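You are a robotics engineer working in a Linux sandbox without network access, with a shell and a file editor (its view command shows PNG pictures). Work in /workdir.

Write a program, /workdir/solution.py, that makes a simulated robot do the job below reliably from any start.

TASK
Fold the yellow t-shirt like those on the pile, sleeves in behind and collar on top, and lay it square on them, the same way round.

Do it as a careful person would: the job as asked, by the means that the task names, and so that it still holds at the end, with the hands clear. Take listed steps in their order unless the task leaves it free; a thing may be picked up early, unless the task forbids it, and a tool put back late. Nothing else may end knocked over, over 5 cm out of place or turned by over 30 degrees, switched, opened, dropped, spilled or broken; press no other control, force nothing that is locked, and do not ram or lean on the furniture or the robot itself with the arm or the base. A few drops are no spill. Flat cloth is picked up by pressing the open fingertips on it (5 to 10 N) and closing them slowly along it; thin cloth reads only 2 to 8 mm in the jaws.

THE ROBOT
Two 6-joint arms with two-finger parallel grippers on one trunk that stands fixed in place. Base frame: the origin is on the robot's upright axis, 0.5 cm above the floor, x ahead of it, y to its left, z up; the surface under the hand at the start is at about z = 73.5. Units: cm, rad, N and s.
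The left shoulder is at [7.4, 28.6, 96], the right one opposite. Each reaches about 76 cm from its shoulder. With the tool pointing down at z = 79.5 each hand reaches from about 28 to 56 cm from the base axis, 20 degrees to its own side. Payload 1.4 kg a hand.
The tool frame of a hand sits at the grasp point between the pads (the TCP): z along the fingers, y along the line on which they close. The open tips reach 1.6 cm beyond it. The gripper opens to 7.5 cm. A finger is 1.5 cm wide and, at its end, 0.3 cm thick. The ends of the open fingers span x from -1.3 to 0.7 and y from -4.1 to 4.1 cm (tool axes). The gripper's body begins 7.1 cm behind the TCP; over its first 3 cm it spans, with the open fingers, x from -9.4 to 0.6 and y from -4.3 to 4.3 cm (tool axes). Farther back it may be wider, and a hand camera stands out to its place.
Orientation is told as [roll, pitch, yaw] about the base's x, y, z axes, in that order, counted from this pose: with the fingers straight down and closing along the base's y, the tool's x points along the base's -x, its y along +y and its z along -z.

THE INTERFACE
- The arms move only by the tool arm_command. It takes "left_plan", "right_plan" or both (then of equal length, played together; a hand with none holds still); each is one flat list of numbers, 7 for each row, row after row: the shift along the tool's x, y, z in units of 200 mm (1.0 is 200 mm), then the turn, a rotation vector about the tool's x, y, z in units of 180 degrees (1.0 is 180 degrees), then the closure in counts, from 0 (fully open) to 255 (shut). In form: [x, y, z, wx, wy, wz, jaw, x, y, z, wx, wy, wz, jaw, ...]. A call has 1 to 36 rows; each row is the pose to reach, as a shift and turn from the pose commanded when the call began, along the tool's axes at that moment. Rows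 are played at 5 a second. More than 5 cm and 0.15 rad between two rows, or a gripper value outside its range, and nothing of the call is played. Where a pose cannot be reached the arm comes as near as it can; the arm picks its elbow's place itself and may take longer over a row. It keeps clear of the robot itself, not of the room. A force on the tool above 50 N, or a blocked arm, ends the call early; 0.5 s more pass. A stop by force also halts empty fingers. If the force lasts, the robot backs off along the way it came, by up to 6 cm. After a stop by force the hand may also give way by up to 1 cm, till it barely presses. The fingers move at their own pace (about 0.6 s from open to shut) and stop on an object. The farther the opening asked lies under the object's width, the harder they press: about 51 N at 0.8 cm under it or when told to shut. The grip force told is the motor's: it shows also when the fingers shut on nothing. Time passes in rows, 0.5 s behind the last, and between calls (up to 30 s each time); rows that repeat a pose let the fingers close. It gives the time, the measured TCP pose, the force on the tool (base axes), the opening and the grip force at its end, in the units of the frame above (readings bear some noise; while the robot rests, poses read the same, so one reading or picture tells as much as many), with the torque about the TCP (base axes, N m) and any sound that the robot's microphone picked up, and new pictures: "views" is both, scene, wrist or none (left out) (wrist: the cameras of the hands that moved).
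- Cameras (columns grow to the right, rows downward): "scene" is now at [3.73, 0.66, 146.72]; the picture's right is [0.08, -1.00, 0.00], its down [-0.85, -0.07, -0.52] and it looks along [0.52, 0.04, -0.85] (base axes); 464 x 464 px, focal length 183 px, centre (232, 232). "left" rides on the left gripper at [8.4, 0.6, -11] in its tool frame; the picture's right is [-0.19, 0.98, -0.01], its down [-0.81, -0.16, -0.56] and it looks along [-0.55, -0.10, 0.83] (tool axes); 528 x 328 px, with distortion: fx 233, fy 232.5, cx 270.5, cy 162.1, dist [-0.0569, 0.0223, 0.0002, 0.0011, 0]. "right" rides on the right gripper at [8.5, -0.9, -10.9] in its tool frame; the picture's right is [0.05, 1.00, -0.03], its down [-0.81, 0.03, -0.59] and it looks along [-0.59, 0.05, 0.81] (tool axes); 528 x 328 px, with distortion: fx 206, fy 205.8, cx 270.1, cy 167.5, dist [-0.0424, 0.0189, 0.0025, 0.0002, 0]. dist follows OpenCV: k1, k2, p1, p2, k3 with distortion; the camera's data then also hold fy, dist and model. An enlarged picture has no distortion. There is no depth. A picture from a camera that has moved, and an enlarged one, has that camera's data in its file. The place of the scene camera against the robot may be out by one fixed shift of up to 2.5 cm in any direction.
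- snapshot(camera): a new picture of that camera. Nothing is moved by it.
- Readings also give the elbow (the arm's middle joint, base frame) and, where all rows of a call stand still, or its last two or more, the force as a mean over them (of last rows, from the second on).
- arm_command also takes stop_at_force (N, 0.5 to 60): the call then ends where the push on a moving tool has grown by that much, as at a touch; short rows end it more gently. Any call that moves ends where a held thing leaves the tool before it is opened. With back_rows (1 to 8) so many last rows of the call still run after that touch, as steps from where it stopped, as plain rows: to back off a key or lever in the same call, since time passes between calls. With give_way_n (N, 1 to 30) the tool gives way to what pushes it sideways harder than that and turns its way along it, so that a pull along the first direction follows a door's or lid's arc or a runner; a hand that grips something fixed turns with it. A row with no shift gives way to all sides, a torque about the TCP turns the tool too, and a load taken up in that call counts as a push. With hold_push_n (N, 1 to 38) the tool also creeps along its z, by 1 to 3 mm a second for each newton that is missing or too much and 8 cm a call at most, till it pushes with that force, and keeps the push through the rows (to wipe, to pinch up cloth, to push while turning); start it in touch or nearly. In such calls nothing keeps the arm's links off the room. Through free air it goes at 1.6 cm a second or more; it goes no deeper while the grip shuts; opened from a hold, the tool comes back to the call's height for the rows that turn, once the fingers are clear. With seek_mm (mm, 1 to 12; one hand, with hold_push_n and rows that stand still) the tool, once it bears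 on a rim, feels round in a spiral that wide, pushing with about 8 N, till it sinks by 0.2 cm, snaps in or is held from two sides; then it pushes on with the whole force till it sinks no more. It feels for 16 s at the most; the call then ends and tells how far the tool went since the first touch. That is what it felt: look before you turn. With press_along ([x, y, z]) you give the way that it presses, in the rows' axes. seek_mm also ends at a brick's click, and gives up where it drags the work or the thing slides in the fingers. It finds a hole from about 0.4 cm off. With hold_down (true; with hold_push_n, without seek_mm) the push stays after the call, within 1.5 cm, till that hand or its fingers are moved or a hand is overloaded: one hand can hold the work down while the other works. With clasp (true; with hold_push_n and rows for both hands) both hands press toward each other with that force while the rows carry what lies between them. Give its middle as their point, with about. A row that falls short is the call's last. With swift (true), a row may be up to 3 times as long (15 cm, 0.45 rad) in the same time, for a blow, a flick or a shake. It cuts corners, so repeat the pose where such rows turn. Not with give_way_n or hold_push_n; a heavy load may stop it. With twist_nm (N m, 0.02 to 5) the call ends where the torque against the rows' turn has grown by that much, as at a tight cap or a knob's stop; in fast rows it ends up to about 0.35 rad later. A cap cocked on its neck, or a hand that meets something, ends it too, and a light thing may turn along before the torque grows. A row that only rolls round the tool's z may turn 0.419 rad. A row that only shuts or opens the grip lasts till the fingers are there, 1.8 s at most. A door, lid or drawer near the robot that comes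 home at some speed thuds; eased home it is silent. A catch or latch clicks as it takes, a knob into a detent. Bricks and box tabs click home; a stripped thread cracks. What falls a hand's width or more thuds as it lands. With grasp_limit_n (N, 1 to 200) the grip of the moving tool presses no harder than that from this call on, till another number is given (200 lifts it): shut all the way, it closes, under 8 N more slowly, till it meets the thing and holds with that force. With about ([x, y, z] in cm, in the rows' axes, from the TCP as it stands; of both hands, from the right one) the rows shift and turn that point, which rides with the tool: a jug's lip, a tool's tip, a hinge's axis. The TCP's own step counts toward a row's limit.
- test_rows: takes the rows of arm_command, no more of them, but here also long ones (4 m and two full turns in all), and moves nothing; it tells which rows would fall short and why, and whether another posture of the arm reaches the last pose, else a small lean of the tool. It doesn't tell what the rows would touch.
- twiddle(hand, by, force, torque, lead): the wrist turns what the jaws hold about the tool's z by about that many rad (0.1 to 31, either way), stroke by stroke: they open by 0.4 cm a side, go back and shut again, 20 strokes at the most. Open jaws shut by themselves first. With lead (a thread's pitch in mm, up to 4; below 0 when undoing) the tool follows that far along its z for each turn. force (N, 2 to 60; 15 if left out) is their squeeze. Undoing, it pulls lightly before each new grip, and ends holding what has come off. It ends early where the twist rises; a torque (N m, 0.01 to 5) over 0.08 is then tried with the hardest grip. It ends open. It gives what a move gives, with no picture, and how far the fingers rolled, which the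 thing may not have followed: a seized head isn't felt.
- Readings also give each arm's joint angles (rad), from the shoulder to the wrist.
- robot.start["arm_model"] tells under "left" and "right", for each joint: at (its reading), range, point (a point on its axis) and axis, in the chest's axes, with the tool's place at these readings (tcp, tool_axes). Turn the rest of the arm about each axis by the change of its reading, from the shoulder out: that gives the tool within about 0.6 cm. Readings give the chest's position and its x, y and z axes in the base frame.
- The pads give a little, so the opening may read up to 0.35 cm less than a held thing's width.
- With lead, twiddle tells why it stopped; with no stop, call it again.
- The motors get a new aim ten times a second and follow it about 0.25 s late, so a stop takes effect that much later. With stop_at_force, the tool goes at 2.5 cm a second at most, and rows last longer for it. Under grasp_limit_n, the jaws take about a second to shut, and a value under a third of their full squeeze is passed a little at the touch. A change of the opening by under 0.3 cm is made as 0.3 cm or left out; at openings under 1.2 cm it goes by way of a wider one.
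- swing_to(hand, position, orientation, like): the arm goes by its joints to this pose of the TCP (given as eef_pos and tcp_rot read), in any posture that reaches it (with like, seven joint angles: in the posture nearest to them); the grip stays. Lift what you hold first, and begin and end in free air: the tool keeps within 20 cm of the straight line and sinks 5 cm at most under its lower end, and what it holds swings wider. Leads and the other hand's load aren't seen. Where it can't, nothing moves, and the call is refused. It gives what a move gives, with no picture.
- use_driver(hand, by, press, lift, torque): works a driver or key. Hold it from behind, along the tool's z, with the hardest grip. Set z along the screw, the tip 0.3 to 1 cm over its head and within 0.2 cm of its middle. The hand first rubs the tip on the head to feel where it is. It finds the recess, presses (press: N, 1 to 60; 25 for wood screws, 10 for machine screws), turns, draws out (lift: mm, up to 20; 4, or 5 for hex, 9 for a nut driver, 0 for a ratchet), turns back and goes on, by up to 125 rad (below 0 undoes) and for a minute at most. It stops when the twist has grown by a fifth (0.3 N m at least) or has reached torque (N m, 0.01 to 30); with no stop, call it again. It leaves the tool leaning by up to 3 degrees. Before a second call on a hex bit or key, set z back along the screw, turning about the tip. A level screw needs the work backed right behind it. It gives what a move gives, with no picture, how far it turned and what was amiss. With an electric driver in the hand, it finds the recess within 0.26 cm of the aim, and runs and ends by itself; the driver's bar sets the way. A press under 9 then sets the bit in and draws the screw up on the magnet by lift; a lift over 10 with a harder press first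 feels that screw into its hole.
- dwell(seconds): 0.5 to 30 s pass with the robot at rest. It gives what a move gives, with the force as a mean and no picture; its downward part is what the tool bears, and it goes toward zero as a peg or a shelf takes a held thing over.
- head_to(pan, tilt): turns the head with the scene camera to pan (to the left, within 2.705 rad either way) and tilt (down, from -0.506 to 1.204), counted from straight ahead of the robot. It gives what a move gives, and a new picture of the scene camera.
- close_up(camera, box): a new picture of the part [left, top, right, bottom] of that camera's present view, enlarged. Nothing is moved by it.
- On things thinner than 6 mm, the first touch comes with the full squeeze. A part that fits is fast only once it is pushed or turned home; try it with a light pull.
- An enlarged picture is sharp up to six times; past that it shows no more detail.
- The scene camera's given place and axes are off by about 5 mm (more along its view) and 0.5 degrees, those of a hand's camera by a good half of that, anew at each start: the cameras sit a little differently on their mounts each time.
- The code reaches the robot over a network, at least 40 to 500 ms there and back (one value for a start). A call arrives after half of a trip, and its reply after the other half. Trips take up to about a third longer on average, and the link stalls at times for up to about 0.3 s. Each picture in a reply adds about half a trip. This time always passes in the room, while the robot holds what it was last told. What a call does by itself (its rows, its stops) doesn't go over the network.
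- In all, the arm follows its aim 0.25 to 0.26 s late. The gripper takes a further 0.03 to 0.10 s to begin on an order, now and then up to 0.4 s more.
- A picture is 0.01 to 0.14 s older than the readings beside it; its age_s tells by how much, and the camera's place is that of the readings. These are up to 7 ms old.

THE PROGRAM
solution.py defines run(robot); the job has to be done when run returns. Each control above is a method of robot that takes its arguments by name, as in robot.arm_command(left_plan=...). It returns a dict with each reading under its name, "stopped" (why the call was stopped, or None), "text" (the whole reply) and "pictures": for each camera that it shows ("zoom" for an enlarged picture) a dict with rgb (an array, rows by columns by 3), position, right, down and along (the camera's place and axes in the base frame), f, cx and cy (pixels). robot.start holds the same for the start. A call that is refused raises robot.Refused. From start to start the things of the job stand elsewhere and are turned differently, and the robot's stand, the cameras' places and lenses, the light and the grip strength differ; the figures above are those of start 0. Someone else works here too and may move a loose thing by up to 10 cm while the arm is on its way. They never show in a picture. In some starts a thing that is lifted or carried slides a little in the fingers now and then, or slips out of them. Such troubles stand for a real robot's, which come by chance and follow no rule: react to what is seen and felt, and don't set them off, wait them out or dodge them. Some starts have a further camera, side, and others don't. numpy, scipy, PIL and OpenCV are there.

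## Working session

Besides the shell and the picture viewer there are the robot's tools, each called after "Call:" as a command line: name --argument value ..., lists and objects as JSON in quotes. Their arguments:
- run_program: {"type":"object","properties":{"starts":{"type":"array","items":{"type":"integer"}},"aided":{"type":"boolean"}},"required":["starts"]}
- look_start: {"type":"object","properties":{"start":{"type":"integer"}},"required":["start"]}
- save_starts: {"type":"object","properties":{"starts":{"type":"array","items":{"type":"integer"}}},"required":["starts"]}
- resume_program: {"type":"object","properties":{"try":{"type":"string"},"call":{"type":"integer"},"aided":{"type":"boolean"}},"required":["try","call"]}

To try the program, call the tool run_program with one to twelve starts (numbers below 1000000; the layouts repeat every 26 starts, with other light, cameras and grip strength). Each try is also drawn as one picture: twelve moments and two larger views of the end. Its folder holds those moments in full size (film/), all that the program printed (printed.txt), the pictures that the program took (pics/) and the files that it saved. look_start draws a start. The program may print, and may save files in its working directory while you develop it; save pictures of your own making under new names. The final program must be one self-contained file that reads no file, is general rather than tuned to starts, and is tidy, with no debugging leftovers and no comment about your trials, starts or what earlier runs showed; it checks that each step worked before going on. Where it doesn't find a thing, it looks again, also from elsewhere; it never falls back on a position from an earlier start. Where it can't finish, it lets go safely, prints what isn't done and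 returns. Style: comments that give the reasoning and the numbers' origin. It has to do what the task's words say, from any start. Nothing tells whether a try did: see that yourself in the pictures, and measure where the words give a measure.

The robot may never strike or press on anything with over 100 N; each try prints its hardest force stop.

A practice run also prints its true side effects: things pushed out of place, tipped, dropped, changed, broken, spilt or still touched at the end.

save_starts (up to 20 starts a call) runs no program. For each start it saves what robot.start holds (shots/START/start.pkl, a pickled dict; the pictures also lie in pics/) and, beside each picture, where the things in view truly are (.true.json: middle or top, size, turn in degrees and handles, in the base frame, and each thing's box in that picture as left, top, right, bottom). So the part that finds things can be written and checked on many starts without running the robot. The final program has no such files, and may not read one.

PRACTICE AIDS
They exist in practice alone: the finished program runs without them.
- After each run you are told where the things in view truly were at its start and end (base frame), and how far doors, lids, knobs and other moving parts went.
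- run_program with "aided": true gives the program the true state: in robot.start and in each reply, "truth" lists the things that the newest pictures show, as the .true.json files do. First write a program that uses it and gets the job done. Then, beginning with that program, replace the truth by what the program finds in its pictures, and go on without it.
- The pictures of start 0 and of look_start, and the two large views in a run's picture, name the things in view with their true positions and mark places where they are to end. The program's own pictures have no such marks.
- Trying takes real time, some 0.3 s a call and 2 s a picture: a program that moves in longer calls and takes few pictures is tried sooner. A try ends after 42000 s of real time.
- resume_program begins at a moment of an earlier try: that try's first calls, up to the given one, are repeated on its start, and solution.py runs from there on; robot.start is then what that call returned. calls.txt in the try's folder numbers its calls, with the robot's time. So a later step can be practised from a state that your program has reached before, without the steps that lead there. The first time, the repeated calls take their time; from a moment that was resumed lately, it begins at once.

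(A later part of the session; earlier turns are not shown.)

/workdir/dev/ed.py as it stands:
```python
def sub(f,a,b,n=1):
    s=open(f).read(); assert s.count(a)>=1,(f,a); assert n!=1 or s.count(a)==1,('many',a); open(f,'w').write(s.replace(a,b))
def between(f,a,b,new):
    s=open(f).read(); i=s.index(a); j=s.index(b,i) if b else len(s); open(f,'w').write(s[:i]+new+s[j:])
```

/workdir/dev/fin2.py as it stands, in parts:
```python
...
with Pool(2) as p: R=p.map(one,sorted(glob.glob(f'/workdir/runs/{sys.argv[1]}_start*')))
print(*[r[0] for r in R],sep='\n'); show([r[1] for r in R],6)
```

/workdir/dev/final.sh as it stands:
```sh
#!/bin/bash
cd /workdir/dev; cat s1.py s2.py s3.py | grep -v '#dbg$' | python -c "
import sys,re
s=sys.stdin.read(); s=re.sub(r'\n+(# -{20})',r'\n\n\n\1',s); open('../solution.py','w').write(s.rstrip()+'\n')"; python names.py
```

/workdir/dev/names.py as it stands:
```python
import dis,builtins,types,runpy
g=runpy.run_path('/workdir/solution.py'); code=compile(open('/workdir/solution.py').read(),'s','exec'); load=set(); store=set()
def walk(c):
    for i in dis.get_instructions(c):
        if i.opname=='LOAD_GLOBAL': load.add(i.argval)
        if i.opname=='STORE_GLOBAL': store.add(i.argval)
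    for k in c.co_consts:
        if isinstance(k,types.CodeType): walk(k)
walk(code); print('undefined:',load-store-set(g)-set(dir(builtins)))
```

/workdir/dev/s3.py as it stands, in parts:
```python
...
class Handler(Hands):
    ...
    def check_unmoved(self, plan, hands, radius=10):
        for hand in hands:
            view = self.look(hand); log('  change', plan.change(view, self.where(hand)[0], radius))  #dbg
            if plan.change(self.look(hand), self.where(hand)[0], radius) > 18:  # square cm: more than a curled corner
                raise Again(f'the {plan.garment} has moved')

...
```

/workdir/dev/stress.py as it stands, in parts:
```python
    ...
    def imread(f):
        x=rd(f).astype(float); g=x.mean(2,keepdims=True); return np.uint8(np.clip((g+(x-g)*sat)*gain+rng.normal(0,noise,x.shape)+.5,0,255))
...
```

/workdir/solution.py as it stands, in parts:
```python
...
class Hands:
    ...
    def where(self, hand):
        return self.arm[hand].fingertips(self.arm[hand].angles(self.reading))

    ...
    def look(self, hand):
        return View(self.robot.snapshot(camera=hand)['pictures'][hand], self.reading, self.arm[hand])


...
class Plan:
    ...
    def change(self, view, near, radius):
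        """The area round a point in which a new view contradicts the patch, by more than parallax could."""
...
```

```bash
cd /workdir/runs; grep -H -B2 '  change' 03[2-7]_start*/log.txt 040_start*/log.txt | awk '/change/{print $NF, $1, tag} !/change/{tag=$2}' | sort -rn | head -14 | cut -c1-90; cat 03[2-7]_start*/log.txt | grep -c '  change'
```

```text
8.91 033_start0/log.txt: lay_on_pile/haul
5.895 036_start113/log.txt: haul/haul
5.5575 032_start71/log.txt: lay_on_pile/haul
5.467499999999999 033_start8/log.txt: lay_on_pile/haul
5.1975 033_start61/log.txt: lay_on_pile/haul
5.1975 033_start60/log.txt: lay_on_pile/haul
5.175 033_start52/log.txt: lay_on_pile/haul
4.995 036_start112/log.txt: haul/haul
4.4325 037_start118/log.txt: lay_on_pile/haul
4.3425 036_start104/log.txt: haul/haul
4.1175 033_start11/log.txt: lay_on_pile/haul
4.095 036_start78/log.txt: haul/haul
3.8474999999999997 032_start70/log.txt: lay_on_pile/haul
3.8249999999999997 033_start15/log.txt: lay_on_pile/haul
716
```

```bash
cd /workdir/runs; grep -H -B2 '  change' 03[2-7]_start*/log.txt 040_start*/log.txt | awk '/change/{print $NF, $1, tag} !/change/{tag=$2}' | grep -v haul | sort -rn | head -5 | cut -c1-90
```

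```text
1.3499999999999999 035_start73/log.txt: pinch/set_down
0.6074999999999999 032_start56/log.txt: pinch/set_down
0.5175 032_start60/log.txt: slide/set_down
0.33749999999999997 032_start60/log.txt: pinch/set_down
0.2475 035_start74/log.txt: pinch/set_down
```

```bash
cd /workdir/dev; grep -c RETRY ../runs/03[2-7]_start*/log.txt | grep -v ':0'; python - <<'E'
from ed import *
sub('s3.py','''            if plan.change(self.look(hand), self.where(hand)[0], radius) > 18:  # square cm: more than a curled corner
''','''            if plan.change(self.look(hand), self.where(hand)[0], radius) > .6 * radius:  # more than a curled edge
''')
E
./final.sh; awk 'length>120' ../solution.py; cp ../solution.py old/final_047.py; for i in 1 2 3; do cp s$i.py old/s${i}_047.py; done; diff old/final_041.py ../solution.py
```

```text
../runs/036_start75/log.txt:1
undefined: set()
281,283c281,283
< def largest(mask):
<     labels, count = ndimage.label(mask)
<     return labels == 1 + np.bincount(labels.ravel(), minlength=2)[1:].argmax()
---
> def largest(mask, weight=1.):
>     labels, _ = ndimage.label(mask)
>     return labels == 1 + np.bincount(labels.ravel(), np.ravel(mask * weight), minlength=2)[1:].argmax()
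472c472,474
<         self.patch = ndimage.binary_fill_holes(largest(agreed))
---
>         # At the rim few views overlap, and other things of the same colour pass that test; so the rim counts less.
>         weight = 1 / (1 + np.square(2 * (self.points - middle) / half).sum(2))
>         self.patch = ndimage.binary_fill_holes(largest(agreed, weight))
492c494,496
<         come = (ndimage.distance_transform_edt(~self.patch, self.CELL) > 2.5) & (own > .5)
---
>         # The wooden floor beyond the table's edge can be as yellow as the shirt, but does not join it.
>         joined = ndimage.binary_propagation(self.patch, mask=own > .5)
>         come = (ndimage.distance_transform_edt(~self.patch, self.CELL) > 2.5) & joined
587c591
<             if plan.change(self.look(hand), self.where(hand)[0], radius) > 18:  # square cm: more than a curled corner
---
>             if plan.change(self.look(hand), self.where(hand)[0], radius) > .6 * radius:  # more than a curled edge
877,878c881
<             # Short of the neck by what the jaws hold and the stroke adds; spread, to keep the hem taut.
<             ends[hand] = frame.at(neck - 4 + side * .3, np.mean(shoulders) + side * (half + .7), 3)
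---
>             ends[hand] = frame.at(neck + side * .3, np.mean(shoulders) + side * (half + .7), 3)  # spread, to stay taut
879a883,884
>         # Each hand stops short of the neck by what its jaws hold: 1.5 cm of the bare edge, 4 of a ridge of all layers.
>         ends = {hand: end - frame.u * np.interp(self.gap(hand), (.15, .3), (1.5, 4)) for hand, end in ends.items()}
```

Call:
run_program --starts '[232,233,234,235,236,237,238,239,240,241,242,243]'

```text
start 232: the program ran to its end; ended at 396 s after 175 calls; force stops 0; side effects: none; picture: runs/047_start232/film.png
truly, at the start (base frame, cm): yellow t-shirt middle [46.7, 9.2, 74.1], its own corners (two of the hem, then the upper outer ends) [[24.6, 21.8, 74.0], [28.1, -8.1, 74.1], [59.4, -12.5, 74.1], [54.0, 33.2, 74.1]], the middle of its top edge [64.6, 11.3, 74.0], 100% lying open; folded teal t-shirt middle [48.5, -28.3, 76.7]; folded pink t-shirt middle [47.8, -28.8, 74.8]
truly, at the end (base frame, cm): yellow t-shirt middle [49.4, -29.8, 78.1], its own corners (two of the hem, then the upper outer ends) [[45.1, -20.6, 77.9], [57.7, -23.8, 77.5], [46.8, -28.2, 77.5], [54.3, -27.3, 78.8]], the middle of its top edge [50.2, -19.1, 78.0], 29% lying open; folded teal t-shirt middle [48.5, -28.3, 76.3]; folded pink t-shirt middle [47.8, -28.9, 74.6]; starch packet middle [57.0, 58.4, 82.8], turned 146.0 degrees
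The shirt lies on the pile: its size is off by 1.5 cm, its edges by up to 0.9 cm, and cloth sticks out by up to 1.6 cm.
Not done: check result (it does not lie there neatly).

start 233: the program ran to its end; ended at 375 s after 175 calls; force stops 0; side effects: none; picture: runs/047_start233/film.png
truly, at the start (base frame, cm): yellow t-shirt middle [43.6, -3.0, 75.2], its own corners (two of the hem, then the upper outer ends) [[21.4, 9.5, 75.1], [25.0, -20.4, 75.2], [56.4, -24.6, 75.2], [50.8, 21.1, 75.2]], the middle of its top edge [61.5, -0.8, 75.1], 100% lying open; folded teal t-shirt middle [38.7, -41.8, 77.9]; folded pink t-shirt middle [38.2, -41.2, 75.9]
truly, at the end (base frame, cm): yellow t-shirt middle [38.1, -41.9, 79.1], its own corners (two of the hem, then the upper outer ends) [[49.3, -37.7, 79.8], [47.5, -45.9, 79.2], [37.8, -37.8, 78.6], [39.8, -46.9, 79.3]], the middle of its top edge [47.8, -44.1, 79.4], 28% lying open; folded teal t-shirt middle [38.6, -41.9, 77.3]; folded pink t-shirt middle [38.1, -41.2, 75.7]; table bell middle [37.3, -70.1, 79.8], turned -180.0 degrees
The shirt lies on the pile: its size is off by 0.5 cm, its edges by up to 0.7 cm, and cloth sticks out by up to 0.9 cm.

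start 234: the program ran to its end; ended at 380 s after 175 calls; force stops 0; side effects: none; picture: runs/047_start234/film.png
truly, at the start (base frame, cm): yellow t-shirt middle [49.4, -4.1, 73.7], its own corners (two of the hem, then the upper outer ends) [[29.2, 11.4, 73.6], [28.6, -18.7, 73.7], [59.1, -27.3, 73.8], [60.0, 18.7, 73.8]], the middle of its top edge [67.4, -4.4, 73.6], 100% lying open; folded teal t-shirt middle [29.6, -41.2, 76.4]; folded pink t-shirt middle [29.0, -40.7, 74.4]
truly, at the end (base frame, cm): yellow t-shirt middle [28.2, -40.8, 77.6], its own corners (two of the hem, then the upper outer ends) [[38.7, -35.6, 77.3], [35.7, -45.0, 78.0], [29.7, -37.5, 76.8], [30.5, -46.2, 78.0]], the middle of its top edge [38.8, -41.3, 77.6], 28% lying open; folded teal t-shirt middle [29.5, -41.2, 75.8]; folded pink t-shirt middle [28.9, -40.7, 74.2]; table bell middle [50.6, -66.4, 78.4], turned 57.0 degrees
The shirt lies on the pile: its size is off by 1.3 cm, its edges by up to 1.1 cm, and cloth sticks out by up to 0.8 cm.

start 235: the program ran to its end; ended at 322 s after 176 calls; force stops 0; side effects: none; picture: runs/047_start235/film.png
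truly, at the start (base frame, cm): yellow t-shirt middle [45.6, -3.5, 73.3], its own corners (two of the hem, then the upper outer ends) [[27.1, 13.9, 73.3], [23.5, -16.0, 73.3], [52.9, -27.6, 73.4], [58.4, 18.1, 73.4]], the middle of its top edge [63.5, -5.7, 73.3], 100% lying open; folded teal t-shirt middle [36.0, -47.8, 76.0]; folded pink t-shirt middle [35.7, -47.0, 74.0]
truly, at the end (base frame, cm): yellow t-shirt middle [34.6, -47.6, 77.3], its own corners (two of the hem, then the upper outer ends) [[45.3, -49.0, 77.5], [40.8, -54.9, 77.4], [37.6, -45.4, 76.9], [34.6, -53.1, 77.4]], the middle of its top edge [43.5, -52.4, 77.2], 27% lying open; folded teal t-shirt middle [35.8, -47.8, 75.5]; folded pink t-shirt middle [35.6, -47.0, 73.9]
The shirt lies on the pile: its size is off by 0.6 cm, its edges by up to 0.5 cm, and cloth sticks out by up to 1.1 cm.

start 236: the program ran to its end; ended at 389 s after 175 calls; force stops 0; side effects: none; picture: runs/047_start236/film.png
truly, at the start (base frame, cm): yellow t-shirt middle [47.0, -2.8, 74.0], its own corners (two of the hem, then the upper outer ends) [[29.4, 15.5, 73.9], [24.3, -14.2, 74.0], [53.1, -27.2, 74.0], [60.8, 18.2, 74.0]], the middle of its top edge [64.8, -5.8, 73.9], 100% lying open; folded teal t-shirt middle [36.2, -37.6, 76.7]; folded pink t-shirt middle [36.0, -36.8, 74.7]
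truly, at the end (base frame, cm): yellow t-shirt middle [34.3, -37.3, 78.1], its own corners (two of the hem, then the upper outer ends) [[45.3, -38.3, 78.3], [40.5, -44.3, 78.2], [37.2, -35.3, 78.2], [33.7, -42.3, 78.4]], the middle of its top edge [42.9, -42.3, 78.1], 28% lying open; folded teal t-shirt middle [36.0, -37.6, 76.2]; folded pink t-shirt middle [35.9, -36.7, 74.6]
The shirt lies on the pile: its size is off by 0.3 cm, its edges by up to 1.0 cm, and cloth sticks out by up to 0.9 cm.

start 237: the program ran to its end; ended at 320 s after 175 calls; force stops 0; side effects: none; picture: runs/047_start237/film.png
truly, at the start (base frame, cm): yellow t-shirt middle [46.9, 0.1, 74.3], its own corners (two of the hem, then the upper outer ends) [[25.7, 14.1, 74.2], [27.3, -16.0, 74.3], [58.2, -22.3, 74.4], [55.8, 23.6, 74.4]], the middle of its top edge [64.9, 1.1, 74.2], 100% lying open; folded teal t-shirt middle [33.7, -35.5, 77.0]; folded pink t-shirt middle [33.0, -36.0, 75.0]; table bell middle [30.4, 43.4, 79.0], turned 31.0 degrees
truly, at the end (base frame, cm): yellow t-shirt middle [33.7, -37.3, 78.3], its own corners (two of the hem, then the upper outer ends) [[32.2, -25.5, 79.3], [38.9, -29.0, 78.8], [30.1, -36.8, 77.7], [38.2, -36.1, 78.9]], the middle of its top edge [36.6, -28.1, 78.8], 27% lying open; folded teal t-shirt middle [33.6, -35.5, 76.5]; folded pink t-shirt middle [33.0, -36.0, 74.9]; table bell middle [30.4, 43.4, 79.0], turned 31.0 degrees
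The shirt lies on the pile: its size is off by 0.7 cm, its edges by up to 1.0 cm, and cloth sticks out by up to 0.7 cm.

start 238: the program ran to its end; ended at 304 s after 176 calls; force stops 0; side effects: none; picture: runs/047_start238/film.png
truly, at the start (base frame, cm): yellow t-shirt middle [48.4, 12.2, 74.0], its own corners (two of the hem, then the upper outer ends) [[27.3, 26.4, 74.0], [28.6, -3.7, 74.0], [59.5, -10.3, 74.1], [57.5, 35.7, 74.1]], the middle of its top edge [66.4, 13.0, 73.9], 100% lying open; folded teal t-shirt middle [40.4, -29.0, 76.7]; folded pink t-shirt middle [39.5, -29.1, 74.7]; descaler canister middle [40.7, 55.7, 79.8], turned -74.0 degrees
truly, at the end (base frame, cm): yellow t-shirt middle [39.5, -29.8, 78.0], its own corners (two of the hem, then the upper outer ends) [[43.3, -19.1, 78.4], [48.7, -26.2, 78.5], [36.2, -26.4, 77.7], [45.0, -30.5, 78.3]], the middle of its top edge [46.8, -22.6, 77.9], 28% lying open; folded teal t-shirt middle [40.3, -29.1, 76.2]; folded pink t-shirt middle [39.5, -29.1, 74.6]; descaler canister middle [40.7, 55.7, 79.8], turned -74.0 degrees
The shirt lies on the pile: its size is off by 1.1 cm, its edges by up to 0.7 cm, and cloth sticks out by up to 0.9 cm.

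start 239: the program ran to its end; ended at 330 s after 175 calls; force stops 0; side effects: none; picture: runs/047_start239/film.png
truly, at the start (base frame, cm): yellow t-shirt middle [43.2, 2.6, 74.0], its own corners (two of the hem, then the upper outer ends) [[24.4, 19.8, 74.0], [21.2, -10.2, 74.0], [50.7, -21.4, 74.1], [55.7, 24.4, 74.1]], the middle of its top edge [61.1, 0.6, 74.0], 100% lying open; table bell middle [32.7, 43.9, 78.7], turned -160.0 degrees; folded teal t-shirt middle [33.1, -34.7, 76.7]; folded pink t-shirt middle [32.5, -34.2, 74.7]
truly, at the end (base frame, cm): yellow t-shirt middle [31.4, -35.4, 78.1], its own corners (two of the hem, then the upper outer ends) [[41.2, -30.3, 77.9], [38.6, -40.6, 77.4], [31.1, -34.3, 77.7], [34.4, -40.2, 79.1]], the middle of its top edge [42.2, -35.5, 77.9], 28% lying open; folded teal t-shirt middle [33.0, -34.8, 76.2]; folded pink t-shirt middle [32.4, -34.2, 74.6]; table bell middle [32.7, 43.9, 78.7], turned -160.0 degrees; tin pail middle [60.4, -60.2, 81.3], turned -78.0 degrees
The shirt lies on the pile: its size is off by 1.5 cm, its edges by up to 1.1 cm, and cloth sticks out by up to 1.1 cm.

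start 240: the program ran to its end; ended at 357 s after 175 calls; force stops 0; side effects: none; picture: runs/047_start240/film.png
truly, at the start (base frame, cm): yellow t-shirt middle [40.0, 2.7, 75.0], its own corners (two of the hem, then the upper outer ends) [[17.9, 15.2, 75.0], [21.5, -14.7, 75.0], [52.8, -19.0, 75.1], [47.3, 26.7, 75.1]], the middle of its top edge [57.9, 4.8, 74.9], 100% lying open; folded teal t-shirt middle [33.0, -38.6, 77.7]; folded pink t-shirt middle [32.4, -38.1, 75.7]
truly, at the end (base frame, cm): yellow t-shirt middle [31.2, -39.5, 79.0], its own corners (two of the hem, then the upper outer ends) [[41.9, -32.7, 79.6], [41.0, -44.6, 79.6], [31.2, -36.0, 78.6], [33.3, -44.4, 79.1]], the middle of its top edge [40.9, -39.1, 79.4], 28% lying open; folded teal t-shirt middle [32.9, -38.8, 77.2]; folded pink t-shirt middle [32.4, -38.1, 75.6]; bluing bottle middle [43.7, -66.0, 81.8], turned 72.0 degrees; canning jar middle [62.7, -57.1, 81.1], turned -168.0 degrees; starch packet middle [68.4, 51.8, 83.8], turned -70.0 degrees
The shirt lies on the pile: its size is off by 0.7 cm, its edges by up to 1.0 cm, and cloth sticks out by up to 1.1 cm.

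start 241: the program ran to its end; ended at 317 s after 175 calls; force stops 0; side effects: none; picture: runs/047_start241/film.png
truly, at the start (base frame, cm): yellow t-shirt middle [44.9, 2.2, 74.8], its own corners (two of the hem, then the upper outer ends) [[20.3, 8.4, 74.8], [31.6, -19.5, 74.8], [63.0, -15.4, 74.9], [45.7, 27.3, 74.9]], the middle of its top edge [61.7, 8.9, 74.7], 100% lying open; folded teal t-shirt middle [44.0, -40.1, 77.5]; folded pink t-shirt middle [43.3, -40.6, 75.5]; tin pail middle [39.1, 51.4, 82.1], turned -142.0 degrees
truly, at the end (base frame, cm): yellow t-shirt middle [43.3, -41.2, 78.8], its own corners (two of the hem, then the upper outer ends) [[41.4, -29.6, 78.8], [51.4, -34.3, 79.0], [40.7, -39.8, 78.2], [47.9, -39.6, 79.0]], the middle of its top edge [47.1, -31.8, 78.7], 28% lying open; folded teal t-shirt middle [43.9, -40.2, 77.0]; tin pail middle [39.1, 51.4, 82.1], turned -142.0 degrees; folded pink t-shirt middle [43.2, -40.6, 75.4]
The shirt lies on the pile: its size is off by 0.6 cm, its edges by up to 0.7 cm, and cloth sticks out by up to 0.8 cm.

start 242: the program ran to its end; ended at 376 s after 175 calls; force stops 0; side effects: none; picture: runs/047_start242/film.png
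truly, at the start (base frame, cm): yellow t-shirt middle [42.4, -10.3, 73.5], its own corners (two of the hem, then the upper outer ends) [[21.3, 3.9, 73.5], [22.7, -26.2, 73.5], [53.6, -32.8, 73.6], [51.5, 13.2, 73.6]], the middle of its top edge [60.4, -9.5, 73.5], 100% lying open; folded teal t-shirt middle [24.2, -54.4, 76.2]; folded pink t-shirt middle [24.1, -53.6, 74.3]
truly, at the end (base frame, cm): yellow t-shirt middle [23.2, -53.9, 77.4], its own corners (two of the hem, then the upper outer ends) [[35.5, -54.8, 77.9], [27.2, -62.7, 77.4], [24.7, -51.6, 76.5], [21.8, -59.2, 78.3]], the middle of its top edge [30.2, -61.9, 77.3], 29% lying open; folded teal t-shirt middle [24.0, -54.4, 75.6]; folded pink t-shirt middle [24.1, -53.6, 74.1]
The shirt lies on the pile: its size is off by 1.3 cm, its edges by up to 0.7 cm, and cloth sticks out by up to 1.0 cm.

start 243: the program ran to its end; ended at 342 s after 175 calls; force stops 0; side effects: none; picture: runs/047_start243/film.png
truly, at the start (base frame, cm): yellow t-shirt middle [45.2, 1.1, 73.8], its own corners (two of the hem, then the upper outer ends) [[31.0, 22.2, 73.8], [20.8, -6.1, 73.8], [46.9, -24.0, 73.9], [62.5, 19.3, 73.9]], the middle of its top edge [62.2, -5.0, 73.8], 100% lying open; folded teal t-shirt middle [27.6, -31.0, 76.5]; folded pink t-shirt middle [26.9, -30.6, 74.6]
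truly, at the end (base frame, cm): yellow t-shirt middle [26.3, -31.4, 77.7], its own corners (two of the hem, then the upper outer ends) [[36.7, -23.5, 78.4], [35.4, -33.9, 78.2], [24.0, -28.0, 77.1], [29.0, -35.8, 77.9]], the middle of its top edge [36.4, -32.0, 78.2], 28% lying open; folded teal t-shirt middle [27.5, -31.2, 76.0]; folded pink t-shirt middle [26.8, -30.6, 74.4]; table bell middle [27.0, -59.7, 78.5], turned -37.0 degrees
The shirt lies on the pile: its size is off by 1.0 cm, its edges by up to 0.6 cm, and cloth sticks out by up to 0.9 cm.
```

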